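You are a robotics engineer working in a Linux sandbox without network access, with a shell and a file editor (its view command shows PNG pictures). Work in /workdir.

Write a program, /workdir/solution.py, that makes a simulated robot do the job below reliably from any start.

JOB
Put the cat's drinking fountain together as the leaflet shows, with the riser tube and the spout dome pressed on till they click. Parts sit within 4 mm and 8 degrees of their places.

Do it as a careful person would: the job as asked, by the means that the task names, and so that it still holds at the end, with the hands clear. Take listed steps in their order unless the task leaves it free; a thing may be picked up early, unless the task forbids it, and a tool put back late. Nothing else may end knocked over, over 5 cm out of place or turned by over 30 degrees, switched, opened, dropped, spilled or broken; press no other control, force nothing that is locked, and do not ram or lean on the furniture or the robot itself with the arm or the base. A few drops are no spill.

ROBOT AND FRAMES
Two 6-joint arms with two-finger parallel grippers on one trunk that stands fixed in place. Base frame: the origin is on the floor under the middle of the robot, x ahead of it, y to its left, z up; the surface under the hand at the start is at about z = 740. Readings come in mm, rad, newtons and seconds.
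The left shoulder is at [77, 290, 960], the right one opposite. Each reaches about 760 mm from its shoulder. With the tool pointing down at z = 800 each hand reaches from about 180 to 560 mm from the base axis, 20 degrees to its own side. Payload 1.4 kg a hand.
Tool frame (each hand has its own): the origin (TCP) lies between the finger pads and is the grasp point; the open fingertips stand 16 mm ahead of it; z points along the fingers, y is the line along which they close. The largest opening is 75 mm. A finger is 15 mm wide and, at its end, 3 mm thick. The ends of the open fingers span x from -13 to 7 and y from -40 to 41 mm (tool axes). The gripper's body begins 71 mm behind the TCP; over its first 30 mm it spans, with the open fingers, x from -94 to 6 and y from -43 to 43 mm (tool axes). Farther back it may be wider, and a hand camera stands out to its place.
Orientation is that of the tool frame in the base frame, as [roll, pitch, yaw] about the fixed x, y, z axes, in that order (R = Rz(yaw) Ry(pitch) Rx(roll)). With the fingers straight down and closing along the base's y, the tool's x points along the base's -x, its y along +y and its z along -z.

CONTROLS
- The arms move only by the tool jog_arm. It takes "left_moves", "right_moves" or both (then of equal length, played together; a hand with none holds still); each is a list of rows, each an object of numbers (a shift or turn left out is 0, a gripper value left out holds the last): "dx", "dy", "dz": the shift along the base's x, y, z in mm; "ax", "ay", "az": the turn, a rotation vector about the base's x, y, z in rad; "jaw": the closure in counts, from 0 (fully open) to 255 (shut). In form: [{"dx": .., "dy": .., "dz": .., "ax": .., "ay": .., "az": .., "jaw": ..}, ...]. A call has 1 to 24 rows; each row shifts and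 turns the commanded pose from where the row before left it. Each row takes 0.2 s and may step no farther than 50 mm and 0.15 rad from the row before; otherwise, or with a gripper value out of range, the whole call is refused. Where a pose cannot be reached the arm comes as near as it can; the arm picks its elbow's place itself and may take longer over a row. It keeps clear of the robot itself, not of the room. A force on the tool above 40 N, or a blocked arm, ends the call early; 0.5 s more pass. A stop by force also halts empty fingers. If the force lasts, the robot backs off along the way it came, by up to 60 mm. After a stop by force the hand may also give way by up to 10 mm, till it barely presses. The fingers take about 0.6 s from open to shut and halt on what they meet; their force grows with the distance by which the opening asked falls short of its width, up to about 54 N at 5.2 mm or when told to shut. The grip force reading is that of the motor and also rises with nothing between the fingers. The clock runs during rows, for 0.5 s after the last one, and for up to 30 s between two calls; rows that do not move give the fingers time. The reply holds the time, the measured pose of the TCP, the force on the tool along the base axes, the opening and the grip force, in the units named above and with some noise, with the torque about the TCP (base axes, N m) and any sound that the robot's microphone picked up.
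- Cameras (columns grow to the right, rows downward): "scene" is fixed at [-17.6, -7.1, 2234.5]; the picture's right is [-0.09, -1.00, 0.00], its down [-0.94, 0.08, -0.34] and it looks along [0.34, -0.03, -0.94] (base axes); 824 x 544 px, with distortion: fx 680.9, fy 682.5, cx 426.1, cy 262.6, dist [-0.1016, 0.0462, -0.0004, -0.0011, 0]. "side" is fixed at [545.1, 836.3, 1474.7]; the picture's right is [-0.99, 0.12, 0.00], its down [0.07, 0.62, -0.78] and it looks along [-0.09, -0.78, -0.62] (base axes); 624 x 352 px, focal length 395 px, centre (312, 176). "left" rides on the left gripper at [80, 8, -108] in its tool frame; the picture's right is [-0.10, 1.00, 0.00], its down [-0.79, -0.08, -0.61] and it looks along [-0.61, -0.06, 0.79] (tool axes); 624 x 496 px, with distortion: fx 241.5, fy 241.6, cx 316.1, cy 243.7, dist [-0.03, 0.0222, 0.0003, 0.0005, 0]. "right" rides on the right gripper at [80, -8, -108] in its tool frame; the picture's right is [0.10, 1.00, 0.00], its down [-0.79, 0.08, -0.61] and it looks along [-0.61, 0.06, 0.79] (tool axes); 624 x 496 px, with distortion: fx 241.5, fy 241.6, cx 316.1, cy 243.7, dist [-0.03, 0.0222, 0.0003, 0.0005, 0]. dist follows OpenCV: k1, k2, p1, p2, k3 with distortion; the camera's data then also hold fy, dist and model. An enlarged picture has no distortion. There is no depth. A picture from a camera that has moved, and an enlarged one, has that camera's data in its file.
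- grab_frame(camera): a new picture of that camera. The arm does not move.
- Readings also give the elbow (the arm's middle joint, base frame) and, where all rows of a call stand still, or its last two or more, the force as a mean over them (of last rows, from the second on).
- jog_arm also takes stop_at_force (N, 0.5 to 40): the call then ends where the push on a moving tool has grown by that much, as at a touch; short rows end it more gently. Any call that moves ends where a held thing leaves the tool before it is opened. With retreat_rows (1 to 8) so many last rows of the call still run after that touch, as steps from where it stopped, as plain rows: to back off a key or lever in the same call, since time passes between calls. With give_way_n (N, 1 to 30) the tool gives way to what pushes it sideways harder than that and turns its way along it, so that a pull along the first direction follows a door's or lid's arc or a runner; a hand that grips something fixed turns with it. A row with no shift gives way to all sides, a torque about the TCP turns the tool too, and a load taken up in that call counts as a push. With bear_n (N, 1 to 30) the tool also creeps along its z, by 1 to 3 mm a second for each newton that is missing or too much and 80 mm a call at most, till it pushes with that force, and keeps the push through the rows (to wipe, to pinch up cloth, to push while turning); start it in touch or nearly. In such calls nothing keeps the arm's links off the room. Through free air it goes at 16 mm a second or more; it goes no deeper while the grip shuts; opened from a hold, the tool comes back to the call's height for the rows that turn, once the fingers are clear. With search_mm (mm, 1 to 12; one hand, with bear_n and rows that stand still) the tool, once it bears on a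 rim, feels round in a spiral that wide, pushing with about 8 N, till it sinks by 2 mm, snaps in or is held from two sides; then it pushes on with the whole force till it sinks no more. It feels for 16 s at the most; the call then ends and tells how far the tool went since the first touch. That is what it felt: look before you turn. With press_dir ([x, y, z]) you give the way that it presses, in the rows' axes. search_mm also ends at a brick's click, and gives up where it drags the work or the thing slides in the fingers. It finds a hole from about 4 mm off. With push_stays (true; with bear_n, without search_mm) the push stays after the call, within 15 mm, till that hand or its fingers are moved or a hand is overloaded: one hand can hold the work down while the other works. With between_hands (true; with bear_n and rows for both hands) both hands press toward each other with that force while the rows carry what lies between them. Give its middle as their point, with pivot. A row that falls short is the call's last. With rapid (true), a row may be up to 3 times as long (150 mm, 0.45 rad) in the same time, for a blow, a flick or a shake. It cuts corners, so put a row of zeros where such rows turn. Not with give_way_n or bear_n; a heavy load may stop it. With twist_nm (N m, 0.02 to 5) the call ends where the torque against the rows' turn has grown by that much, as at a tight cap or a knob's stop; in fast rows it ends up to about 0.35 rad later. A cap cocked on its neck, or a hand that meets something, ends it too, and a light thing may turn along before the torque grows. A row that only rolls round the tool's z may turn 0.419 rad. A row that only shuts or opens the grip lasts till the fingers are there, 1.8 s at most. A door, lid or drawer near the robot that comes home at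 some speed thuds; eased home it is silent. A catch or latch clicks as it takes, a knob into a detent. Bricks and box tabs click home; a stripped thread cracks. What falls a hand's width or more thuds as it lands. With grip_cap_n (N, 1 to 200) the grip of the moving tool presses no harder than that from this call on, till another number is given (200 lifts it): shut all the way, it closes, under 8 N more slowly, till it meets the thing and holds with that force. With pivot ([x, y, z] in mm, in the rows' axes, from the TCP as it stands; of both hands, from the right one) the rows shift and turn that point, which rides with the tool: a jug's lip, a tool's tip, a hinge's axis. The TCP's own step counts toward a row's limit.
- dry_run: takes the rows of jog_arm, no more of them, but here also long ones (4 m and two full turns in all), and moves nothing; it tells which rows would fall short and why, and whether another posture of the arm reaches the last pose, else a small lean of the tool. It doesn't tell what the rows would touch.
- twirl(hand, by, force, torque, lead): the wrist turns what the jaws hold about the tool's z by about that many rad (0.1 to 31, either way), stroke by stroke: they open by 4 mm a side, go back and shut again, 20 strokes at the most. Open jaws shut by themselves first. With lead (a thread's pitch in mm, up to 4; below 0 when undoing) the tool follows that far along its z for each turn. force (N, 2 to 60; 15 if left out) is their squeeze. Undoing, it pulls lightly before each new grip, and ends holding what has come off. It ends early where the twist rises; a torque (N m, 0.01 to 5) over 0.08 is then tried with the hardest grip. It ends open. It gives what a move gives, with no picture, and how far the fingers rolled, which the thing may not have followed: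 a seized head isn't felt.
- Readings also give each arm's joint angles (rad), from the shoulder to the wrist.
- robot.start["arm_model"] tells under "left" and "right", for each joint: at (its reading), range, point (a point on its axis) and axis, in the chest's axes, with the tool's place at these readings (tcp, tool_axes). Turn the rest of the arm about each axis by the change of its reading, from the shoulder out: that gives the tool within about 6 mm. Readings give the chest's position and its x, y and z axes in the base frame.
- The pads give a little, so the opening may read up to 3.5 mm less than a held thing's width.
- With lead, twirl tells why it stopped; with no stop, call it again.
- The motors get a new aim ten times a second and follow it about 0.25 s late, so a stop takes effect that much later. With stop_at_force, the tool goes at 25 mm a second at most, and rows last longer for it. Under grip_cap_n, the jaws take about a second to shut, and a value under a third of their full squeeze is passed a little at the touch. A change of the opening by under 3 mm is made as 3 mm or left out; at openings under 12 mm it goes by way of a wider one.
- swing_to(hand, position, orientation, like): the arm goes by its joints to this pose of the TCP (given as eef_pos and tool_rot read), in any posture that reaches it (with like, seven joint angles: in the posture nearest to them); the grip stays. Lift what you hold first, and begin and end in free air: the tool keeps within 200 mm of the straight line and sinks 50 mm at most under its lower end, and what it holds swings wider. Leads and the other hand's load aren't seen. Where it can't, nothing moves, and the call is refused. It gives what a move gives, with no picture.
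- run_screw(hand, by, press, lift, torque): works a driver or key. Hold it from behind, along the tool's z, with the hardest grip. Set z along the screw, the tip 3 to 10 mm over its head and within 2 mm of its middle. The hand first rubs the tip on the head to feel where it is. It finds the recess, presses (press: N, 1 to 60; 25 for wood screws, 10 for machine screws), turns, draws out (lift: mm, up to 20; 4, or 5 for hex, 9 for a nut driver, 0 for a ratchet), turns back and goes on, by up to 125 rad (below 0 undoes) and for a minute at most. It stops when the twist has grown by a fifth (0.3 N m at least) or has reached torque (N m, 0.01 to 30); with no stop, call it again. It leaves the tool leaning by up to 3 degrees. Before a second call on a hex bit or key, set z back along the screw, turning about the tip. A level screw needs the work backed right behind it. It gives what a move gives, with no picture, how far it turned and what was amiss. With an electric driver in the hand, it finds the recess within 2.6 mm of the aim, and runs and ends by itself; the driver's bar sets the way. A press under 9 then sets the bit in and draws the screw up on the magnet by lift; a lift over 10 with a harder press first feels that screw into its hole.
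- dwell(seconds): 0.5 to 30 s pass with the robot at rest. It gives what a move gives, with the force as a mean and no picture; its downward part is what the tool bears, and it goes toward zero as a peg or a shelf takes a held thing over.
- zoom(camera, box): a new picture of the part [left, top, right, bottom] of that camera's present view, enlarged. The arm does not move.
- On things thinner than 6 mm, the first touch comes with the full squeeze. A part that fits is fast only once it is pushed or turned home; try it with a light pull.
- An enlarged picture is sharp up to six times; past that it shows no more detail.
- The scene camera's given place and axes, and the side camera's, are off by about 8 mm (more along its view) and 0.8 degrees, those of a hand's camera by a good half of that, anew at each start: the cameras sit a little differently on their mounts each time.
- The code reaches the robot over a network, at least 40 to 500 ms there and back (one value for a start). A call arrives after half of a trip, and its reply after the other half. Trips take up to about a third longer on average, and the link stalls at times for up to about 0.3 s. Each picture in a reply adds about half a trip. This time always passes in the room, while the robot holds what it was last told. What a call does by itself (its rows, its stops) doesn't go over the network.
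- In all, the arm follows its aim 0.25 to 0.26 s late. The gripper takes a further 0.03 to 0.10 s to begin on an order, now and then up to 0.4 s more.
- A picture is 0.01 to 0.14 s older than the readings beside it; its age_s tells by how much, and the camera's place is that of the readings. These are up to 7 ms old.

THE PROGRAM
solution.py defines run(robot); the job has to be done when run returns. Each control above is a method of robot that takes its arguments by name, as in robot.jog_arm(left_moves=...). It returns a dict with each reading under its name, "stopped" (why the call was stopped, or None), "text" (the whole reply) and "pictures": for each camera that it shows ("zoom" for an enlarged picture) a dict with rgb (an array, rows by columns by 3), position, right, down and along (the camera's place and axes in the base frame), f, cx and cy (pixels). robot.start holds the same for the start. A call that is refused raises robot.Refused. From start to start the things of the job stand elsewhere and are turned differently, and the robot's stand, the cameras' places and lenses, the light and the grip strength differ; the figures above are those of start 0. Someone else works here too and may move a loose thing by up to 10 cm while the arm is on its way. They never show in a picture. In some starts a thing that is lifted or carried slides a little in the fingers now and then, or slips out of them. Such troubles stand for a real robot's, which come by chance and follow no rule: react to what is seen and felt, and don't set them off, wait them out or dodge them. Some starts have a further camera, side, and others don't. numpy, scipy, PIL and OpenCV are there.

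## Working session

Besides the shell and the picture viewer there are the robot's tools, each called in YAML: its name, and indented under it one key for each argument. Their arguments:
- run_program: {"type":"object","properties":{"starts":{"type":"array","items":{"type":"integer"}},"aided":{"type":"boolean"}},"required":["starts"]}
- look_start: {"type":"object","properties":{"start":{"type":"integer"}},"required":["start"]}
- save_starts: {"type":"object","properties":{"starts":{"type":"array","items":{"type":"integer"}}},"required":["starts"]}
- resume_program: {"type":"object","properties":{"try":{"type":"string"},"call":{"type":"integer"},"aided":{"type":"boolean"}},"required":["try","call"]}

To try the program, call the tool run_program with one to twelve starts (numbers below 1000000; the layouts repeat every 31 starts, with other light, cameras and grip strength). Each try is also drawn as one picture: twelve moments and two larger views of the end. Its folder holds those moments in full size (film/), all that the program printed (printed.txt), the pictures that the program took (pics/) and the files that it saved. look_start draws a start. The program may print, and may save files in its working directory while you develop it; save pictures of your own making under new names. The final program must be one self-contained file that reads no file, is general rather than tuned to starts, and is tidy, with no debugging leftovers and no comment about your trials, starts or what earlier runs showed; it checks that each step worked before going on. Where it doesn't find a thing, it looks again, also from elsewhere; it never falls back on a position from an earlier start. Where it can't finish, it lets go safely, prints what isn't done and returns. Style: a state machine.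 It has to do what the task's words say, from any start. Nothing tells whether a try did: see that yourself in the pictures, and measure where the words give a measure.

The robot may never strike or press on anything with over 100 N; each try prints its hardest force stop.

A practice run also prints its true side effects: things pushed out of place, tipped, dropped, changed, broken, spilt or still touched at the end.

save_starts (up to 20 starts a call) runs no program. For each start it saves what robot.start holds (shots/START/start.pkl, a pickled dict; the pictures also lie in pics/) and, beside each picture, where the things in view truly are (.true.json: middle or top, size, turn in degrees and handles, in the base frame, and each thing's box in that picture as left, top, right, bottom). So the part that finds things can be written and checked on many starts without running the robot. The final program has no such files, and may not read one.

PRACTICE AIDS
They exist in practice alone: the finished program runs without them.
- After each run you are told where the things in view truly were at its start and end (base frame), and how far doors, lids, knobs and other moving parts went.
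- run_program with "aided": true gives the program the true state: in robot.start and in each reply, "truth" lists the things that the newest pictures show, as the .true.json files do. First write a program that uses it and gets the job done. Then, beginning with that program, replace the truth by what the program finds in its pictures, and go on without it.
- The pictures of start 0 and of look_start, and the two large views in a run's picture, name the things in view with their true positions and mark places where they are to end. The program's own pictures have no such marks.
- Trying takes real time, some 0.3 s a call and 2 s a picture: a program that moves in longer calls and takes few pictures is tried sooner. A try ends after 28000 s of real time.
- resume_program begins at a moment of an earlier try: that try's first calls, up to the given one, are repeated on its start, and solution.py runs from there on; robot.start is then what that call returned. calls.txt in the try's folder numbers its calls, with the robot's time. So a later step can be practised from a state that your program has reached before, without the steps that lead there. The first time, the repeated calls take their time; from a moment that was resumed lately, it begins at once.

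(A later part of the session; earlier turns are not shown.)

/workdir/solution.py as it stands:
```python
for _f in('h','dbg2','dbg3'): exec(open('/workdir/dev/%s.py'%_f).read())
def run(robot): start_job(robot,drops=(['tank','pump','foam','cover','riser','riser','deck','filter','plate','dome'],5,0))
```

```bash
cd /workdir; for s in 0 1 16 18 12 5 13 17; do echo "## $s"; grep -n "DROPPED" runs/029_start$s/log.txt | tail -1; awk '/DROPPED/{n=0} /IDENT/{if(n<4) a[n++]=$0} END{for(i=0;i<n;i++) print a[i]}' runs/029_start$s/log.txt | cut -c1-130; grep "^== .*recover" runs/029_start$s/log.txt | tail -1 | cut -c1-170; done
```

```text
## 0
367:!! DROPPED riser 0.80 tool [515.  97. 930.]
  #217 IDENT left riser spot [528.  84. 782.] worth 0.30 [495. 107. 795.] yaw -34 lean 79 1.9s
  #218 IDENT left riser spot [608.  28. 782.] worth 0.53 [596.  46. 748.] yaw -36 lean 90 1.6s
== #210 t=326 real=659 recover riser true c=[519.0, 76.0, 825.0] yaw=-117.0 tilt=11 z=[782.0, 869.0] | est [513.7  93.  856. ] yaw -28.7 lean 3.6
## 1
319:!! DROPPED riser 0.80 tool [403. 213. 936.]
  #215 IDENT left riser spot [428. 192. 782.] worth 0.33 [395. 215. 795.] yaw -45 lean 90 3.7s
  #218 IDENT scene riser spot [368. 192. 782.] worth 0.19 [379. 194. 747.] yaw 0 lean 7 3.9s
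  #219 IDENT scene riser spot [316. 192. 782.] worth 0.05 [312. 195. 748.] yaw 0 lean 1 2.2s
  #220 IDENT scene riser spot [452. 196. 782.] worth 0.08 [474. 208. 749.] yaw 178 lean 76 3.5s
== #208 t=377 real=695 recover riser true c=[408.0, 199.0, 825.0] yaw=-106.0 tilt=19 z=[782.0, 869.0] | est [400.4 209.2 860.7] yaw -29.4 lean 3.2
## 16
358:!! DROPPED riser 0.95 tool [439.  11. 918.]
  #215 IDENT right riser spot [496.   8. 782.] worth 0.24 [390.  -8. 833.] yaw -11 lean 86 1.8s
  #218 IDENT scene riser spot [440. -16. 782.] worth 0.38 [461.  46. 826.] yaw -100 lean 95 2.3s
  #222 IDENT scene riser spot [440. -16. 782.] worth 0.33 [445. -60. 825.] yaw 82 lean 93 1.8s
  #226 IDENT left riser spot [700. 356. 782.] worth 0.05 [654. 360. 748.] yaw 5 lean 91 4.0s
== #384 t=715 real=1301 recover riser 
## 18
494:!! DROPPED riser 0.91 tool [411. -22. 917.]
  #268 IDENT right riser spot [432. -28. 782.] worth 0.36 [414. -14. 749.] yaw 1 lean 90 1.7s
  #269 IDENT right riser spot [460. -16. 782.] worth 0.36 [416. -13. 747.] yaw 2 lean 91 2.4s
  #272 IDENT scene riser spot [396. -40. 782.] worth 0.33 [405. -48. 748.] yaw -0 lean 3 2.3s
  #273 IDENT scene riser spot [652.  24. 782.] worth 0.30 [656.  26. 746.] yaw 0 lean 0 1.2s
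== #261 t=486 real=856 recover riser true c=[413.0, -50.0, 825.0] yaw=180.0 tilt=18 z=[782.0, 869.0] | est [413.  -24.6 841.9] yaw -69.4 lean 2.7
## 12
400:!! DROPPED riser 0.58 tool [424. -14. 891.]
  #249 IDENT right riser spot [ 372. -112.  782.] worth 0.06 [ 317. -100.  745.] yaw -4 lean 84 1.0s
  #250 IDENT right riser spot [396.  24. 782.] worth 0.02 [389. -37. 791.] yaw 61 lean 86 2.1s
  #251 IDENT right riser spot [460. 340. 782.] worth 0.12 [507. 376. 756.] yaw 142 lean 99 2.1s
  #254 IDENT scene riser spot [412. -44. 782.] worth 0.44 [432.  28. 828.] yaw -116 lean 97 4.3s
== #513 t=1034 real=1832 recover tank true c=[395.0, 203.0, 782.0] yaw=166.0 tilt=0 z=[740.0, 825.0] | est [399.  200.  740.2] yaw 165.7 lean 0.3
## 5
513:!! DROPPED deck 0.87 tool [550. -65. 902.]
  #339 IDENT right deck spot [632.  88. 752.] worth 0.13 [613.  72. 739.] yaw -152 lean 3 4.0s
  #340 IDENT right deck spot [ 540. -120.  752.] worth 0.06 [518. -74. 786.] yaw 127 lean 9 4.0s
  #343 IDENT scene deck spot [524.  16. 752.] worth 0.54 [530. -25. 881.] yaw -150 lean 2 5.0s
  #349 IDENT right deck spot [632.  84. 752.] worth 0.11 [671.  93. 761.] yaw 129 lean 21 3.0s
== #526 t=1008 real=1904 recover deck 
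## 13
563:!! DROPPED filter 0.65 tool [440. -47. 886.]
  #348 IDENT right filter spot [448. -48. 749.] worth 0.28 [498. -48. 746.] yaw 20 lean 7 3.1s
  #349 IDENT right filter spot [384.  -8. 749.] worth 0.15 [384. -25. 779.] yaw 157 lean 3 0.8s
  #350 IDENT right filter spot [564. -32. 749.] worth 0.27 [530. -36. 737.] yaw 20 lean 5 2.0s
  #351 IDENT right filter spot [252.  28. 749.] worth 0.16 [248.  30. 740.] yaw 92 lean 0 1.6s
== #341 t=581 real=1090 recover filter true c=[450.0, -52.0, 823.0] yaw=-105.0 tilt=19 z=[799.0, 848.0] | est [441.5 -42.6 860.9] yaw 64.5 lean 0.9
## 17
235:!! DROPPED foam 0.86 tool [524. -10. 897.]
  #154 IDENT right foam spot [568. -28. 755.] worth 0.50 [544. -49. 765.] yaw 110 lean 104 3.3s
== #147 t=236 real=468 recover foam true c=[556.0, -47.0, 759.0] yaw=114.0 tilt=180 z=[744.0, 774.0] | est [523.6  -0.7 861.3] yaw -179.9 lean 0.2
```

```bash
cd /workdir; ls; ls dev runs | head -100; wc -l dev/p*.py; cat dev/build.sh dev/stub.sh dev/sum.sh
```

```text
bak
dev
joints.txt
log.txt
pics
runs
shots
solution.py
start0
dev:
__pycache__
build.sh
bundle.py
bundle2.py
ck.py
dbg.py
dbg2.py
dbg3.py
drv.py
e1.py
e2.py
fing.py
fing2.py
h.py
k0.py
kin.py
know.py
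lay.py
mont.py
off.py
ov.py
p1_geom.py
p2_shape.py
p3_parts.py
p4_fit.py
p5_arm.py
p6_world.py
p7_plan.py
p8_find.py
p9_job.py
plot.py
stub.sh
sum.sh

runs:
001_start0
003_start18
004_start18
004_start5
005_start18
006_start6
007_start6
008_start18
009_start15
010_start12
010_start18
011_start18
012_start18
013_start18
014_start18
015_start18
016_start18
017_start18
018_start18
018_start9
019_start18
019_start9
020_start18
020_start49
021_start18
022_start18
022_start6
023_start12
023_start18
023_start6
024_start1
024_start10
024_start11
024_start13
024_start14
024_start19
024_start2
024_start3
024_start4
024_start5
024_start7
024_start8
025_start0
025_start13
025_start15
025_start18
025_start19
025_start4
025_start6
025_start9
026_start15
027_start0
027_start1
027_start13
027_start18
027_start19
027_start2
027_start3
027_start4
027_start5
027_start7
027_start8
027_start9
028_start10
    77 dev/p1_geom.py
   145 dev/p2_shape.py
   117 dev/p3_parts.py
   225 dev/p4_fit.py
   217 dev/p5_arm.py
   239 dev/p6_world.py
   468 dev/p7_plan.py
   233 dev/p8_find.py
   481 dev/p9_job.py
    13 dev/plot.py
  2215 total
#!/bin/bash
# concatenates the parts into solution.py
cd /workdir
python - <<'P'
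import glob
head='''"""Puts the cat's drinking fountain together: pump, foam, cover, riser, deck, filter, plate, dome.

The parts are found by colour and outline, and followed with the hands' cameras in a Kalman filter
that also learns the arms' errors. A planner picks hands, grips and stops on the table, and the
state machine Job carries each part to the tank, fits it, checks it, and recovers from setbacks.
"""
'''
body='\n\n\n'.join(open(f).read().strip('\n') for f in sorted(glob.glob('dev/p[0-9]_*.py')))
open('solution.py','w').write(head+body+'\n\n\ndef run(robot):\n    Job(robot).run()\n')
P
python -m pyflakes solution.py 2>/dev/null; python -c "import ast;ast.parse(open('solution.py').read())"; wc -l solution.py; awk 'length>120' solution.py | wc -l
#!/bin/bash
# dev stub: arguments go to start_job
printf "for _f in('h','dbg2','dbg3'): exec(open('/workdir/dev/%%s.py'%%_f).read())\ndef run(robot): start_job(robot,$1)\n" > /workdir/solution.py; cat /workdir/solution.py
#!/bin/bash
# short summary of a run's log
for d in /workdir/runs/$1*; do echo "## $d"; grep -E '^!!|PASS|^== .* (choose|finish|recover)|^== end|Error|  !! TRUTH moved|heard|stopped|File' $d/log.txt | grep -v 'TRUTH moved tank' | cut -c1-${2:-170}; done
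```

```bash
cd /workdir; cat dev/p1_geom.py dev/p2_shape.py dev/p3_parts.py
```

```text
import collections
import contextlib
import copy
import itertools

import cv2
import numpy as np
from scipy.spatial import ConvexHull
from scipy.spatial.transform import Rotation

# ---------------------------------------------------------------- poses (4 x 4 matrices, mm)


def turn(axis, angle):
    """The pose that turns by angle (rad) about the axis 'x', 'y' or 'z'."""
    pose = np.eye(4)
    i, j = {'x': (1, 2), 'y': (2, 0), 'z': (0, 1)}[axis]
    pose[i, i] = pose[j, j] = np.cos(angle)
    pose[j, i] = np.sin(angle)
    pose[i, j] = -np.sin(angle)
    return pose


def shift(x=0.0, y=0.0, z=0.0):
    pose = np.eye(4)
    pose[:3, 3] = x, y, z
    return pose


def flat(x, y, z, yaw):
    return shift(x, y, z) @ turn('z', yaw)


def inv(pose):
    out = np.eye(4)
    out[:3, :3] = pose[:3, :3].T
    out[:3, 3] = -pose[:3, :3].T @ pose[:3, 3]
    return out


def apply(pose, points):
    return np.asarray(points, float) @ pose[:3, :3].T + pose[:3, 3]


def nudge(pose, step):
    """Shifts a pose by step[:3] and turns it about its own origin by step[3:], in outer axes."""
    out = pose.copy()
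    out[:3, :3] = cv2.Rodrigues(np.asarray(step[3:], float))[0] @ pose[:3, :3]
    out[:3, 3] += step[:3]
    return out


def between(start, end):
    """The step that nudges start to end."""
    spin = Rotation.from_matrix(end[:3, :3] @ start[:3, :3].T).as_rotvec()
    return np.r_[end[:3, 3] - start[:3, 3], spin]


def yaw_of(pose):
    return np.arctan2(pose[1, 0] - pose[0, 1], pose[0, 0] + pose[1, 1])


def lean_of(pose):
    return np.arccos(np.clip(pose[2, 2], -1, 1))


def wrap(angle, period=2 * np.pi):
    return (angle + period / 2) % period - period / 2


def norm(vectors, axis=-1):
    return np.linalg.norm(vectors, axis=axis)


rad = np.radians
deg = np.degrees

# ---------------------------------------------------------------- shapes


def loft(rings, at=(0, 0), arc=3, caps=(True, True)):
    """Triangles through rounded rectangles (half x, half y, corner radius, z), given from the
    bottom round the outside to the top; caps says which ends are closed."""
    loops = []
    for half_x, half_y, radius, z in rings:
        loop = []
        for k, (sx, sy) in enumerate(((1, 1), (-1, 1), (-1, -1), (1, -1))):
            for a in (k + np.linspace(0, 1, arc)) * np.pi / 2:
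                loop.append((at[0] + sx * (half_x - radius) + radius * np.cos(a),
                             at[1] + sy * (half_y - radius) + radius * np.sin(a), z))
        loops.append(np.array(loop))
    if caps[0]:
        loops.insert(0, np.tile([*at, rings[0][3]], (4 * arc, 1)))
    if caps[1]:
        loops.append(np.tile([*at, rings[-1][3]], (4 * arc, 1)))
    return skin(loops)


def skin(loops):
    faces = []
    for low, high in zip(loops, loops[1:]):
        low_next, high_next = np.roll(low, -1, 0), np.roll(high, -1, 0)
        faces += [np.stack([low, low_next, high_next], 1), np.stack([low, high_next, high], 1)]
    faces = np.concatenate(faces)
    return faces[norm(np.cross(faces[:, 1] - faces[:, 0], faces[:, 2] - faces[:, 0])) > 1e-6]


def ridge(half_x, half_y, low, high, at=(0, 0)):
    return loft([(half_x, half_y, 0, low), (half_x, half_y, 0, high)], at, 1, (False, True))


def soft_block(half_x, half_y, high, radius):
    rings = []
    for a in rad([-90, -45, -0.01, 0.01, 45, 90]):
        inset = radius * (1 - np.cos(a))
        z = (high - radius if a > 0 else radius) + radius * np.sin(a)
        rings.append((half_x - inset, half_y - inset, radius - inset, z))
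    return loft(rings)


def lathe(profile, at=(0, 0), caps=(False, False), arc=7):
    return loft([(r, r, r, z) for r, z in profile], at, arc, caps)


def ring_mark(radius, z, at=(0, 0)):
    """A dark disc on a top face."""
    a = np.linspace(0, 2 * np.pi, 24, endpoint=False)
    return np.c_[at[0] + radius * np.cos(a), at[1] + radius * np.sin(a), np.full(24, z)], -1


def box_mark(half_x, half_y, z, at=(0, 0)):
    """A dark rectangle on a top face."""
    signs = np.array([(1, 1), (-1, 1), (-1, -1), (1, -1)])
    return np.c_[signs * (half_x, half_y) + at, np.full(4, z)], -1


def wall_mark(x, half_x, y, low, high, shade):
    """A light (shade 1) or dark (-1) rectangle on a wall that faces -y."""
    return np.array([(x - half_x, y, low), (x + half_x, y, low),
                     (x + half_x, y, high), (x - half_x, y, high)], float), shade


class Shape:
    """A rigid body: its triangles, and points along every line that may show as an edge.
    tint is the mix of red, green and blue in which it stands out from its background."""

    def __init__(self, solids, marks=(), tint=(0, 0, 1), step=3.0):
        self.faces = np.concatenate(solids)
        self.corners = np.unique(self.faces.reshape(-1, 3).round(2), axis=0)
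        lines = []
        for solid in solids:
            normals = np.cross(solid[:, 1] - solid[:, 0], solid[:, 2] - solid[:, 0])
            normals /= norm(normals)[:, None]
            waiting = {}
            for face, normal in zip(solid.round(4) + 0.0, normals):
                for k in range(3):
                    a, b = face[k], face[k - 2]
                    other = waiting.pop((*b, *a), None)
                    if other is None:
                        waiting[(*a, *b)] = normal
                    elif other @ normal < 0.9995 and np.cross(normal, other) @ (b - a) > 0:
                        sharp = other @ normal < 0.77 and abs(normal[2] - other[2]) > 0.3
                        lines.append((a, b, normal, other, sharp * np.sign(normal[2] - other[2])))
        for mark, shade in marks:
            normal = np.cross(mark[1] - mark[0], mark[2] - mark[1])
            normal /= norm(normal)
            lines += [(a, b, normal, normal, shade) for a, b in zip(mark, np.roll(mark, -1, 0))]
        rows = []
        for a, b, first, second, shade in lines:
            length = norm(b - a)
            count = max(1, int(round(length / step)))
            for k in range(count):
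                rows.append(np.r_[a + (b - a) * (k + 0.5) / count, (b - a) / length, first, second,
                                  shade, length / count])
        rows = np.array(rows)
        self.points, self.along, self.first, self.second = np.split(rows[:, :12], 4, 1)
        self.shade, self.length = rows[:, 12], rows[:, 13]
        self.tint = np.tile(np.float32(tint), (len(rows), 1))

    def squashed(self, scale):
        """A copy of a block that is scaled along its axes."""
        block = copy.copy(self)
        block.faces, block.corners, block.points = self.faces * scale, self.corners * scale, self.points * scale
        return block

    def joined(self, other, pose):
        """A copy with another shape fixed to it at a pose."""
        whole = copy.copy(self)
        for field, values in vars(other).items():
            if field in ('faces', 'corners', 'points'):
                values = apply(pose, values)
            elif field in ('along', 'first', 'second'):
                values = values @ pose[:3, :3].T
            setattr(whole, field, np.concatenate([getattr(self, field), values]))
        return whole

    def edges_seen(self, eye):
        """Indices of the edge points that show from eye, which of them are outline, and on which
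        side (1 left, -1 right) the body or its lighter face lies."""
        first = np.einsum('ij,ij->i', self.first, eye - self.points) > 0
        second = np.einsum('ij,ij->i', self.second, eye - self.points) > 0
        index = np.flatnonzero((first != second) | ((self.shade != 0) & first))
        index = index[~hidden(self.faces, eye, self.points[index], 0.25)]
        outline = first[index] != second[index]
        return index, outline, np.where(outline, np.where(first[index], 1, -1), self.shade[index])


def hidden(faces, eye, points, slack):
    """Which of the points lie more than slack behind one of the triangles, as seen from eye."""
    faces = faces - eye
    normals = np.cross(faces[:, 1] - faces[:, 0], faces[:, 2] - faces[:, 0])
    offsets = np.einsum('ij,ij->i', normals, faces[:, 0])
    front = offsets < 0
    faces, planes = faces[front], normals[front] / offsets[front, None]
    rays = points - eye
    rays = (rays * (1 - slack / norm(rays))[:, None]).astype(np.float32)
    hit = rays @ planes.T.astype(np.float32) > 1
    for k in range(3):
        hit &= rays @ np.cross(faces[:, k], faces[:, k - 2]).T.astype(np.float32) <= 0
    return hit.any(1)


# ---------------------------------------------------------------- the parts
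# Each frame has its origin in the middle of the underside; +y points to the riser's side.

TABLE = 740.0
AXIS_Y = 36.0
LEAFLET_FACE = shift(0, -95.5) @ turn('x', rad(-28))
GREY, DARK, BLUE = (0, 0, 1), (-0.7, -0.3, 0), (-0.7, 0, 0.7)


def tray(half_x, half_y, radius, low, high, wall, floor, closed=True):
    return loft([(half_x, half_y, radius, low), (half_x, half_y, radius, high),
                 (half_x - wall, half_y - wall, radius - wall, high),
                 (half_x - wall, half_y - wall, radius - wall, floor)], arc=5, caps=(closed, True))


def collar(radius, low, high):
    return lathe([(radius, low), (radius, high), (8.8, high), (8.8, low)], (0, AXIS_Y))


def make_shapes():
    wall = [(2.9, 0), (1.45, 0.39), (0.39, 1.45), (0, 2.9)]
    wall += [(1.5 - 1.5 * np.cos(a), 83.5 + 1.5 * np.sin(a)) for a in np.linspace(0, np.pi, 7)] + [(3, 4)]
    tank = [loft([(85 - inset, 75 - inset, 7.8 - inset, z) for inset, z in wall], arc=5)]
    tank += [ridge(1.4, 34.7, 4, 12.2, (s * 24.2, 14.75)) for s in (-1, 1)]
    tank += [ridge(24, 1.4, 4, 12.2, (0, y)) for y in (-18.6, 7.8, 48.1)]
    tank += [ridge(4, 2.6, 4, 53.8, (s * 79, t * 50)) for s in (-1, 1) for t in (-1, 1)]
    deck = [tray(80.5, 70.5, 5, 0, 9, 3, 3), collar(14, 3, 24)]
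    deck += [ridge(37.2, 1.3, 3, 8.3, (0, -28 + s * 25.2)) for s in (-1, 1)]
    deck += [ridge(1.3, 15.1, 3, 8.3, (s * 47.2, -28)) for s in (-1, 1)]
    dome = lathe([(12.3, 0), (12.3, 16), (25, 16.01), (25, 24.8), (16, 31.5), (6, 34)], caps=(True, True), arc=9)
    board = loft([(210, 1, 0, z) for z in np.linspace(0, 300, 16)], arc=1)
    return {
        'tank': Shape(tank),
        'pump': Shape([soft_block(22, 18, 34, 1.7), lathe([(5, 34), (5, 43.6), (4, 46)], (0, 8), (False, True))],
                      [wall_mark(k * 5.05, 1.3, -18, 10, 27, 1) for k in range(-3, 4)], DARK, 2.0),
        'foam': Shape([soft_block(22, 11, 30, 1.5)], (), (0.3, 0.6, -0.7), 2.0),
        'cover': Shape([loft([(29, 38, 1.2, 0), (29, 38, 1.2, 40)])], [ring_mark(8.75, 40, (0, 21.25))],
                       (-0.7, 0.7, 0.2), 2.0),
        'riser': Shape([lathe([(5.3, 0), (8, 0), (8, 85), (5.3, 85), (5.3, 0.01)])], (), BLUE, 2.0),
        'deck': Shape(deck),
        'filter': Shape([soft_block(45, 23, 18, 1.0)],
                        [box_mark(12.5, 17.9, 18.5, (k * 28, 0)) for k in (-1, 0, 1)], GREY, 2.0),
        'plate': Shape([tray(85, 75, 8, 6, 16, 3, 9, False), collar(16, 9, 27)],
                       [box_mark(1.5, 15, 9.2, (k * 8.75, -40)) for k in range(-4, 5)]),
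        'dome': Shape([dome], [ring_mark(3.5, 34)], BLUE, 2.0),
        'stand': Shape([soft_block(65, 25, 8, 1.2), lathe([(7.6, 8), (7.6, 18)], (40, 0), (False, True))],
                       (), (-0.3, 0, 0.7)),
        'leaflet': Shape([apply(LEAFLET_FACE, board)], (), GREY, 6.0),
    }


SHAPES = make_shapes()

# The leaflet's steps, each with its part's place in the tank's frame.
PLACES = {'pump': shift(0, 28, 4), 'foam': shift(0, -5.5, 4), 'cover': shift(0, 14.75, 4),
          'riser': shift(0, AXIS_Y, 38), 'deck': shift(0, 0, 54), 'filter': shift(0, -28, 57),
          'plate': shift(0, 0, 79), 'dome': shift(0, AXIS_Y, 108)}
FIXTURES = ('stand', 'leaflet')
ROUND_PARTS = ('riser', 'dome')
# Into how many equal turns about its axis a thing looks and fits the same.
SYMMETRY = dict.fromkeys(SHAPES, 1) | {'foam': 2, 'filter': 2} | dict.fromkeys(ROUND_PARTS, 24)


def symmetry(name, rest):
    """Into how many equal turns about the upright a part that rests so looks the same."""
    return SYMMETRY[name] if abs(rest[2, 2]) > 0.99 else 1


def resting(name, axis, degrees):
    """A part's pose when it lies so tipped on a level at height 0, with its middle over the origin."""
    tipped = turn(axis, rad(degrees))
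    corners = apply(tipped, SHAPES[name].corners)
    middle = (corners.min(0) + corners.max(0)) / 2
    return shift(-middle[0], -middle[1], -corners[:, 2].min()) @ tipped


# The ways in which a thing may stand (riser and dome also on the drying stand), and lie after a fall.
RESTS = {name: [np.eye(4)] for name in SHAPES}
RESTS |= {'riser': [shift(0, 0, 6)], 'dome': [shift(0, 0, 2), resting('dome', 'y', 53)]}
SIDEWAYS = [('x', 90), ('y', 90), ('x', -90), ('y', -90)]
FALLS = {'pump': SIDEWAYS + [('x', 152)], 'cover': SIDEWAYS + [('x', 180)], 'foam': SIDEWAYS[:2],
         'riser': [('y', 90)], 'dome': [('y', 90), ('y', 180)]}
FALLS = {name: [resting(name, *way) for way in FALLS.get(name, ())] for name in SHAPES}
# Foam and riser are the same either way up: the pose that turns them over.
FLIPS = {'foam': shift(0, 0, 30) @ turn('y', np.pi), 'riser': shift(0, 0, 85) @ turn('y', np.pi)}

# ---------------------------------------------------------------- the hand
# Cross-sections of a finger in the tool's frame: z, x from, x to, y from, y to.
FINGER = np.array([(-62, -92, 7.7, 2.5, 24), (-54, -80, 7.7, 2.2, 22.6), (-40, -56, 7, 1.4, 17.8),
                   (-20, -37.2, 7.4, 1.1, 8.3), (0, -19.3, 5.2, 0, 5.4), (10, -11.2, 6, 0, 3.3),
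                   (16, -5.6, 5, 0, 2.6)])
TIP = 16.0
WIDEST = 75.0


def finger_solids(opening, fat=0.0):
    solids = []
    for side in (1, -1):
        loops = []
        for z, x0, x1, y0, y1 in FINGER:
            x0, x1, y0, y1 = x0 - fat, x1 + fat, y0 + opening / 2 - fat, y1 + opening / 2 + fat
            loop = np.array([(x1, y0, z), (x1, y1, z), (x0, y1 - 0.1 * (y1 - y0), z), (x0, y0, z)])
            loops.append(((loop + (0, 0, fat)) * (1, side, 1))[::side])
        solids.append(skin([np.tile(loops[0].mean(0), (4, 1)), *loops, np.tile(loops[-1].mean(0), (4, 1))]))
    return solids


HAND_BODY = loft([(53, 70, 0, -100), (53, 70, 0, -57)], (-43, 0), 1)
HAND_WRIST = loft([(45, 45, 0, -250), (45, 45, 0, -100)], (-44, 0), 1)
HAND_CAMERA = loft([(55, 24, 0, -145), (55, 24, 0, -100)], (58, 0), 1)
LINK = loft([(45, 42, 0, -50), (45, 42, 0, 290)], arc=1)
TRUNK = loft([(140, 400, 0, 850), (140, 400, 0, 930)], arc=1)


def hand_faces(opening):
    return np.concatenate([*finger_solids(opening, 0.9), HAND_BODY, HAND_WRIST, HAND_CAMERA])
```

```bash
cd /workdir; cat dev/p4_fit.py dev/p5_arm.py
```

```text
# ---------------------------------------------------------------- fitting shapes to pictures

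EDGE_BIAS = 0.03  # mm: the error of a shape's edges that no number of points averages out


class View:
    """A picture without distortion, and the pose of its camera."""

    def __init__(self, picture, pose=None):
        self.rgb = np.ascontiguousarray(picture['rgb'])
        self.focal = float(picture['f'])
        self.centre = np.array([picture['cx'], picture['cy']], float) - 0.5
        self.size = np.array(self.rgb.shape[1::-1])
        if picture.get('dist') is not None:
            lens = np.array([[self.focal, 0, self.centre[0]],
                             [0, picture.get('fy', self.focal), self.centre[1]], [0, 0, 1]])
            ideal = lens.copy()
            ideal[1, 1] = self.focal
            self.rgb = cv2.undistort(self.rgb, lens, np.array(picture['dist'], float), None, ideal)
        self.pose = camera_pose(picture) if pose is None else pose
        self.levels = [cv2.GaussianBlur(self.rgb.astype(np.float32), (0, 0), 0.6)]
        self.maps = {}

    @property
    def eye(self):
        return self.pose[:3, 3]

    def level(self, k):
        while len(self.levels) <= k:
            self.levels.append(cv2.pyrDown(self.levels[-1]))
        return self.levels[k]

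    def project(self, points):
        seen = apply(inv(self.pose), points)
        return seen[..., :2] / np.maximum(seen[..., 2:], 1.0) * self.focal + self.centre

    def on_level(self, pixels, z):
        """Where the rays through these pixels meet the level plane at height z."""
        pixels = np.asarray(pixels, float)
        rays = np.concatenate([(pixels - self.centre) / self.focal, np.ones_like(pixels[..., :1])], -1)
        rays = rays @ self.pose[:3, :3].T
        return self.eye + rays * (z - self.eye[2]) / np.minimum(rays[..., 2:], -1e-3)

    def contains(self, pixels, margin=3):
        return ((pixels > margin) & (pixels < self.size - 1 - margin)).all(-1)

    def sample(self, pixels, level=0):
        pixels = (pixels / 2 ** level).astype(np.float32)
        return cv2.remap(self.level(level), pixels[..., 0], pixels[..., 1], cv2.INTER_LINEAR,
                         borderMode=cv2.BORDER_REPLICATE)


def camera_pose(picture):
    pose = shift(*picture['position'])
    axes = np.array([picture['right'], picture['down'], picture['along']], float).T
    pose[:3, :3] = Rotation.from_matrix(axes).as_matrix()
    return pose


class Edges:
    """The edge points of a shape that show in a view, with the triangles of screen in the way."""

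    def __init__(self, view, shape, pose, screen=None, most=700):
        index, outline, side = shape.edges_seen(apply(inv(pose), view.eye))
        world = apply(pose, shape.points[index])
        keep = view.contains(view.project(world))
        if screen is not None:
            keep[keep] = ~hidden(screen, view.eye, world[keep], 0.6)
        self.share = shape.length[index[keep]].sum() / max(shape.length[index].sum(), 1e-6)
        keep = np.flatnonzero(keep)
        if len(keep) > most:
            keep = keep[np.linspace(0, len(keep) - 1, most).astype(int)]
        self.view, self.index, self.outline = view, index[keep], outline[keep]
        self.points = shape.points[self.index]
        self.along = shape.along[self.index] * -side[keep, None]
        self.tint = np.where(self.outline[:, None], shape.tint[self.index], np.float32(1 / 3))
        self.weight = np.minimum(shape.length[self.index] / 2.5, 1)

    def place(self, pose):
        """Pixels of the points, and the unit normals of their edges, toward the lighter side."""
        pixels = self.view.project(apply(pose, self.points))
        ahead = self.view.project(apply(pose, self.points + 0.1 * self.along)) - pixels
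        ahead /= np.maximum(norm(ahead), 1e-9)[:, None]
        return pixels, np.c_[-ahead[:, 1], ahead[:, 0]]

    def contrast(self, pixels, normals, level, reach):
        """The colour step across each edge, at offsets of -reach to reach pixels of that level."""
        across = np.arange(-reach - 1, reach + 2)[None, :, None] * normals[:, None] * 2 ** level
        along = np.c_[normals[:, 1], -normals[:, 0]][:, None] * 1.5 * 2 ** level
        line = sum(self.view.sample(pixels[:, None] + across + k * along, level) for k in (-1, 0, 1))
        change = line[:, 2:] - line[:, :-2]
        expected = np.einsum('ijk,ik->ij', change, self.tint)
        return np.maximum(expected, 0.2 * norm(change)) / (line.mean((1, 2))[:, None] + 90)

    def slopes(self, pose, normals):
        """How far each edge moves along its normal (pixels) with a nudge of the pose."""
        world = apply(pose, self.points)
        seen = apply(inv(self.view.pose), world)
        grad = np.c_[normals, -np.einsum('ij,ij->i', normals, seen[:, :2]) / seen[:, 2]]
        grad = (grad * (self.view.focal / seen[:, 2:])) @ self.view.pose[:3, :3].T
        return np.c_[grad, np.cross(world - pose[:3, 3], grad)]

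    def nearest(self, pose, level, width):
        """For each point: its edge's normal, the offset (pixels) to the picture's edges nearby,
        and how much that offset can be trusted."""
        pixels, normals = self.place(pose)
        reach = int(np.ceil(2.5 * width)) + 1
        step = self.contrast(pixels, normals, level, reach)
        before, here, after = step[:, :-2], step[:, 1:-1], step[:, 2:]
        peak = (here >= before) & (here > after)
        offset = np.arange(1 - reach, reach) + 0.5 * (before - after) / np.minimum(before + after - 2 * here, -1e-6)
        pull = peak * salience(here) * np.exp(-0.5 * (np.clip(offset, -99, 99) / width) ** 2)
        total = pull.sum(1)
        mean = (pull * offset * peak).sum(1) / np.maximum(total, 1e-9)
        return normals, mean * 2 ** level, total / (total + 0.25) * self.weight

    def match(self, pose, level=0):
        """The share of the edges that the picture shows right where they should be."""
        if len(self.index) < 8:
            return 0.0
        step = self.contrast(*self.place(pose), level, 4)
        near = step[:, 3:6].max(1)
        crest = near >= np.maximum(step[:, 2], step[:, 6])
        return float(np.average(salience(near) * crest, weights=self.weight))


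def salience(step):
    return step ** 2 / (step ** 2 + 0.1 ** 2)


class Fit:
    """A fitted pose, how well it matches, how much of the shape showed, and its information matrix."""

    def __init__(self, pose, match=0.0, share=0.0, info=np.zeros((6, 6))):
        self.pose, self.match, self.share, self.info = pose, match, share, info
        self.is_good = match >= 0.37 and share >= 0.12


def spread(mm, degrees):
    """A covariance of a pose from standard deviations, one or three for shift and for turn."""
    return np.diag(np.r_[np.broadcast_to(mm, 3), np.broadcast_to(rad(degrees), 3)] ** 2)


def refine(view, shape, pose, cov, screen=None, prior=None, coarse=2):
    """Moves pose until the shape's edges lie on the picture's, held to the prior by cov."""
    prior = pose if prior is None else prior
    scale = view.focal / norm(apply(pose, shape.corners.mean(0)) - view.eye)
    stiff = np.linalg.inv(cov)
    seen_from = None
    for level, width in [(k, 1.6) for k in range(coarse, -1, -1)] + [(0, 0.9)]:
        eye = apply(inv(pose), view.eye)
        if seen_from is None or norm(eye - seen_from) > 0.01 * norm(eye):
            edges, seen_from = Edges(view, shape, pose, screen, 600), eye
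        if len(edges.index) < 8:
            return Fit(pose)
        for _ in range(6):
            normals, offset, trust = edges.nearest(pose, level, width)
            slopes = edges.slopes(pose, normals)
            trust = trust / ((2.0 * width * 2 ** level) ** 2 + (EDGE_BIAS * scale) ** 2 * trust.sum())
            info = slopes.T @ (slopes * trust[:, None])
            step = np.linalg.solve(info + stiff, slopes.T @ (trust * offset) - stiff @ between(prior, pose))
            pose = nudge(pose, 1.3 * step)
            if np.abs(slopes @ step).max() < 0.1 * 2 ** level:
                break
    return Fit(pose, max(edges.match(pose, k) for k in range(1 + (scale > 5))), edges.share, info)


def slide(view, shape, pose, reach, screen=None, count=1):
    """The best poses (score, pose) found by sliding the shape across the picture by up to reach mm."""
    edges = Edges(view, shape, pose, screen, 250)
    if len(edges.index) < 8:
        return []
    scale = view.focal / apply(inv(view.pose) @ pose, edges.points.mean(0))[2]
    pixels, normals = edges.place(pose)
    size = np.ptp(pixels, axis=0).max()
    level = int(np.clip(np.ceil(np.log2(max(min(reach * scale / 25, size / 40), size / 150))), 0, 4))
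    span = int(np.clip(reach * scale / 2 ** level, 2, MAP_BORDER - 2))
    bins = np.round(np.arctan2(normals[:, 1], normals[:, 0]) / np.pi * 8).astype(int) % 16
    cells = np.round(pixels / 2 ** level).astype(int) + MAP_BORDER
    score = np.zeros((2 * span + 1, 2 * span + 1), np.float32)
    for (u, v), k, tint, weight in zip(cells, bins, edges.tint.tolist(), edges.weight):
        score += weight * edge_maps(view, level, tuple(tint))[k, v - span:v + span + 1, u - span:u + span + 1]
    score /= edges.weight.sum()
    crests = np.argwhere(score >= cv2.dilate(score, np.ones((5, 5))))
    crests = crests[np.argsort(-score[tuple(crests.T)])[:count]]
    moves = (crests[:, ::-1] - span) * 2 ** level / scale @ view.pose[:3, :2].T
    return [(float(score[v, u]), shift(*move) @ pose) for (v, u), move in zip(crests, moves)]


def locate(view, shape, prior, cov, screen=None):
    """The best fit of a shape that is expected at prior, give or take cov."""
    stiff = np.linalg.inv(cov)
    reach = 3 * np.sqrt(np.linalg.eigvalsh(cov[:3, :3])[-1])
    fits = [refine(view, shape, prior, cov, screen, prior, coarse) for coarse in (1, 2)]
    if reach > 4:
        found = slide(view, shape, prior, reach, screen, 3)
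        fits += [refine(view, shape, pose, cov, screen, prior) for score, pose in found
                 if score > 0.75 * found[0][0]]

    def merit(fit):
        off = between(prior, fit.pose)
        return fit.match - 0.002 * (off @ stiff @ off)

    return max(fits, key=merit)


MAP_BORDER = 80


def edge_maps(view, level, tint):
    """For sixteen directions, how clearly the picture rises in that tint at or beside each pixel."""
    if (level, tint) not in view.maps:
        image = view.level(level)
        mixed = image @ np.float32(tint)
        gx, gy = cv2.Sobel(mixed, -1, 1, 0, scale=0.25), cv2.Sobel(mixed, -1, 0, 1, scale=0.25)
        steep = np.hypot(gx, gy) + 1e-6
        clear = salience(0.7 * steep / (cv2.blur(image.mean(2), (5, 5)) + 30))
        maps = []
        for a in np.arange(16) * np.pi / 8:
            lined = np.maximum((np.float32(np.cos(a)) * gx + np.float32(np.sin(a)) * gy) / steep, 0) ** 8
            maps.append(np.pad(cv2.GaussianBlur(clear * lined, (0, 0), 0.7), MAP_BORDER))
        view.maps[level, tint] = np.array(maps)
    return view.maps[level, tint]


# ---------------------------------------------------------------- the arms

UPPER, FORE, FORE_BEND, WRIST = 264.0, np.hypot(60, 245), np.arctan2(60, 245), 74.0
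WRIST_TO_TCP = np.array([44.0, 0.0, 166.3])
JOINT_LOW = np.array([-2.0, -1.53, FORE_BEND + 0.12, -1.53, -1.53, -2.055])
JOINT_HIGH = np.array([2.0, 2.05, 3.05, 1.53, 1.53, 2.055])
BACKLASH = np.array([0.0028, 0.0007, 0, 0, 0.0008, 0.0006])
JOINT_PLAY = np.array([0.0052, 0.015, 0.01, 0.011, 0.009, 0.0068]) + BACKLASH
JOINT_PACE = np.array([0.07, 0.07, 0.08, 0.08, 0.1, 0.12])
JOINT_STIFFNESS = np.array([70.0, 70.0, 70.0, 14.0, 14.0, 12.0]) * 1000


def forward(root, q):
    fore, hand = q[1] + q[2] - FORE_BEND, q[1] + q[2] + q[3]
    out = 20 + UPPER * np.sin(q[1]) + FORE * np.sin(fore) + WRIST * np.sin(hand)
    up = UPPER * np.cos(q[1]) + FORE * np.cos(fore) + WRIST * np.cos(hand)
    return (flat(*root, q[0]) @ shift(out, 0, up) @ turn('y', hand) @ turn('x', q[4]) @ turn('z', q[5])
            @ shift(*WRIST_TO_TCP))


def inverse(root, poses):
    """Joint angles for any array of tool poses; an arm that falls short is given as straight."""
    axes = poses[..., :3, :3]
    wrist = poses[..., :3, 3] - axes @ WRIST_TO_TCP - root
    swing = np.arctan2(wrist[..., 1], wrist[..., 0])
    c, s = np.cos(swing)[..., None], np.sin(swing)[..., None]
    ahead, aside = c * axes[..., 0, :] + s * axes[..., 1, :], c * axes[..., 1, :] - s * axes[..., 0, :]
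    hand = np.arctan2(ahead[..., 2], axes[..., 2, 2]) % (2 * np.pi)
    out = np.hypot(wrist[..., 0], wrist[..., 1]) - 20 - WRIST * np.sin(hand)
    up = wrist[..., 2] - WRIST * np.cos(hand)
    bend = np.arccos(np.clip((out ** 2 + up ** 2 - UPPER ** 2 - FORE ** 2) / (2 * UPPER * FORE), -1, 1))
    upper = np.arctan2(out, up) - np.arctan2(FORE * np.sin(bend), UPPER + FORE * np.cos(bend))
    return np.stack([swing, upper, bend + FORE_BEND, hand - upper - bend - FORE_BEND,
                     -np.arcsin(np.clip(aside[..., 2], -1, 1)), np.arctan2(aside[..., 0], aside[..., 1])], -1)


def joint_room(q):
    """How far (rad) the nearest joint is from its end; a nearly straight elbow counts as one."""
    return np.minimum(np.minimum(q - JOINT_LOW, JOINT_HIGH - q).min(-1), (q[..., 2] - FORE_BEND - 0.3) / 2)


def pointing(yaw, tilt=0.0):
    """The tool pointing down with its body toward yaw, the fingers swung that way by tilt."""
    return turn('z', yaw) @ turn('y', np.pi - tilt)


class Arm:
    """One arm. Poses given to it and by it are true ones: each joint's reading is put right by a
    lasting offset and a passing drift, both of which the hand's camera has shown. Commands make up
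    for the play that friction and backlash give each joint."""

    def __init__(self, robot, side):
        self.robot, self.side = robot, side
        self.sign = 1 if side == 'left' else -1
        self.root = np.array(robot.start['arm_model'][side]['point'][0], float) * (1, 1, 0)
        self.root += robot.start['chest position']
        self.offset, self.drift, self.sag, self.travel = np.zeros(6), np.zeros(6), np.zeros(6), 0.0
        self.q, self.snapped, self.aim_is_sure = None, False, True
        self.width, self.load = 0.0, (0.0, np.zeros(3))
        self.note(robot.start)
        self.aim = self.read
        self.mount = inv(self.read) @ camera_pose(robot.start['pictures'][side])

    def note(self, reply):
        read = shift(*reply[self.side + '_eef_pos'])
        read[:3, :3] = Rotation.from_euler('xyz', reply[self.side + '_tool_rot']).as_matrix()
        self.set_reading(read)
        self.opening = reply[self.side + '_opening']
        self.force = np.array(reply[self.side + '_wrist_force'])
        self.is_shut = reply[self.side + '_finger_force'] > 10
        self.reply = reply
        self.snapped |= any(sound in reply.get('text', '') for sound in ('snap', 'click'))

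    def set_reading(self, read):
        q = inverse(self.root, read)
        if self.q is not None:
            q = np.clip(self.q, q - BACKLASH, q + BACKLASH)
            self.travel += np.abs(q - self.q).max()
        self.read, self.q = read, q

    def true_pose(self, q):
        return forward(self.root, q + self.offset + self.drift)

    @property
    def pose(self):
        return self.true_pose(self.q)

    def faces(self):
        """Triangles that roughly cover the arm."""
        upper = flat(*self.root, self.q[0]) @ shift(20) @ turn('y', self.q[1])
        fore = upper @ shift(0, 0, UPPER) @ turn('y', self.q[2] - FORE_BEND)
        return np.concatenate([apply(upper, LINK), apply(fore, LINK), apply(self.pose, hand_faces(self.opening))])

    def joints(self, poses):
        """The joint readings at which the tool truly stands at these poses."""
        return inverse(self.root, poses) - self.offset - self.drift

    def send(self, aims, jaw=None, rest=0, **options):
        """Commands these poses, a row or more each. Returns why the arm stopped early, if it did."""
        rows, last = [], self.aim
        for aim in aims:
            step = between(last, aim)
            count = int(max(norm(step[:3]) / 48, norm(step[3:]) / 0.145)) + 1
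            rows += [dict(zip(('dx', 'dy', 'dz', 'ax', 'ay', 'az'), (step / count).tolist()))] * count
            last = aim
        rows += [{'dx': 0.0}] * max(rest, not rows)
        if jaw is not None:
            rows[0] = dict(rows[0], jaw=int(round(np.clip(255 * (1 - jaw / WIDEST), 0, 255))))
        for first in range(0, len(rows), 24):
            self.note(self.robot.jog_arm(**{self.side + '_moves': rows[first:first + 24]}, **options))
            if self.reply['stopped']:
                self.aim, self.aim_is_sure = self.read, False
                return self.reply['stopped']
        self.aim = last
        return None

    def command(self, path, **options):
        """Commands these joint angles, with the lead that the sag and the load call for."""
        path = [np.clip(q + self.bias(q), JOINT_LOW - 0.004, JOINT_HIGH + 0.004) for q in path]
        return self.send([forward(self.root, q) for q in path], **options)

    def bias(self, q):
        weight, point = self.load
        return self.sag + (self.lead_for((0, 0, weight), point, q) if weight else 0)

    def renew_aim(self):
        """After a stop the commanded pose is known only roughly: this sets it anew, in free air."""
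        aim = forward(self.root, self.q + self.bias(self.q))
        try:
            self.note(self.robot.swing_to(hand=self.side, position=aim[:3, 3].tolist(),
                                          orientation=Rotation.from_matrix(aim[:3, :3]).as_euler('xyz').tolist(),
                                          like=list(self.reply[self.side + '_joint angles'])))
        except self.robot.Refused:
            return
        self.aim, self.aim_is_sure = aim, not self.reply['stopped']

    def follow(self, path, free=True, **options):
        """Moves through joint readings, one a row. In free air it learns how far the joints sag."""
        commands, last, way, before = [], self.q, np.zeros(6), self.q
        for q in path:
            moving = np.abs(q - last) > 0.002
            self.q = np.where(moving & ((q - last) * way < 0), last, self.q)
            way = np.where(moving, np.sign(q - last), way)
            last = np.where(moving, q, last)
            commands.append(q + way * JOINT_PLAY)
        stopped = self.command(commands, **options)
        if free and not stopped and self.aim_is_sure:
            lag = inverse(self.root, self.aim) - self.q - way * JOINT_PLAY - self.bias(self.q)
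            if np.abs(lag).max() > 0.09:
                self.aim, self.aim_is_sure = self.read, False
                return 'the arm fell short'
            self.sag += 0.4 * (np.abs(self.q - before) > 0.012) * np.clip(lag, -0.02, 0.02)
        return stopped

    def line(self, target, pace, start=None):
        """Joint readings along the straight way to a true pose, gently begun and ended."""
        start = self.pose if start is None else start
        step = between(start, target)
        count = int(max(norm(step[:3]) / pace, norm(step[3:]) / (0.004 * pace)) * 1.25) + 1
        return self.joints(np.array([nudge(start, step * k) for k in eased(count)]))

    def move(self, target, pace=12.0, **options):
        return self.follow(self.line(target, pace), **options)

    def reach(self, target, pace, point=(0, 0, 0)):
        """Moves to a pose, and again while a point of the tool has come to rest too far from its place."""
        for _ in range(3):
            stopped = self.move(target, pace)
            if stopped or norm(self.miss(target, point)[:3]) < 1.6:
                break
        return stopped

    def relax(self, **options):
        """Takes all push off the joints, so that the hand stays where it is."""
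        return self.command([self.q], **options)

    def slopes(self, point, q):
        """How the tool shifts at one of its points, and how it turns, with each joint."""
        poses = np.array([self.true_pose(q + step) for step in np.eye(7, 6) * 1e-5]) @ shift(*point)
        rates = (poses[:6] - poses[6]) / 1e-5
        spins = rates[:, :3, :3] @ poses[6, :3, :3].T
        return np.c_[rates[:, :3, 3], spins[:, (2, 0, 1), (1, 2, 0)]].T

    def miss(self, target, point=(0, 0, 0)):
        return between(self.pose @ shift(*point), target @ shift(*point))

    def lead_for(self, force, point, q):
        """How far the commands must lead the joints for that force (N) at a point of the tool."""
        return self.slopes(point, q)[:3].T @ force / JOINT_STIFFNESS

    def trace(self, stops, pace):
        """Goes through several poses, on a way where it may meet something."""
        lines = [self.line(stop, pace, start) for start, stop in zip([self.pose, *stops], stops)]
        return self.follow(np.concatenate(lines), free=False)

    def wriggle(self, target, radius, angle):
        """Bears down toward a pose while it circles and turns to and fro about the upright, ever wider."""
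        steps = [np.array([radius * np.cos(0.8 * k), radius * np.sin(0.8 * k), 0, 0, 0, angle * np.sin(0.55 * k)])
                 * (k + 4) / 26 for k in range(23)]
        return self.follow(self.joints(np.array([nudge(target, step) for step in steps] + [target])), free=False)

    def press(self, point):
        """Presses straight down with a point of the tool, ever harder, till something snaps or the
        command leads by as much as the robot allows."""
        for force in range(4, 33, 2):
            lead = self.lead_for((0, 0, -force), point, self.q)
            if lead[1] > 0.175 or self.command([self.q + lead], rest=2) or self.snapped:
                break
        return self.command([self.q + lead * k for k in (0.6, 0.3, 0.1)])


def eased(count):
    """Fractions of a way, one a row, that start and end slowly."""
    speed = np.minimum(np.minimum(np.arange(1, count + 1), np.arange(count, 0, -1)), 2.5)
    return np.cumsum(speed) / speed.sum()
```

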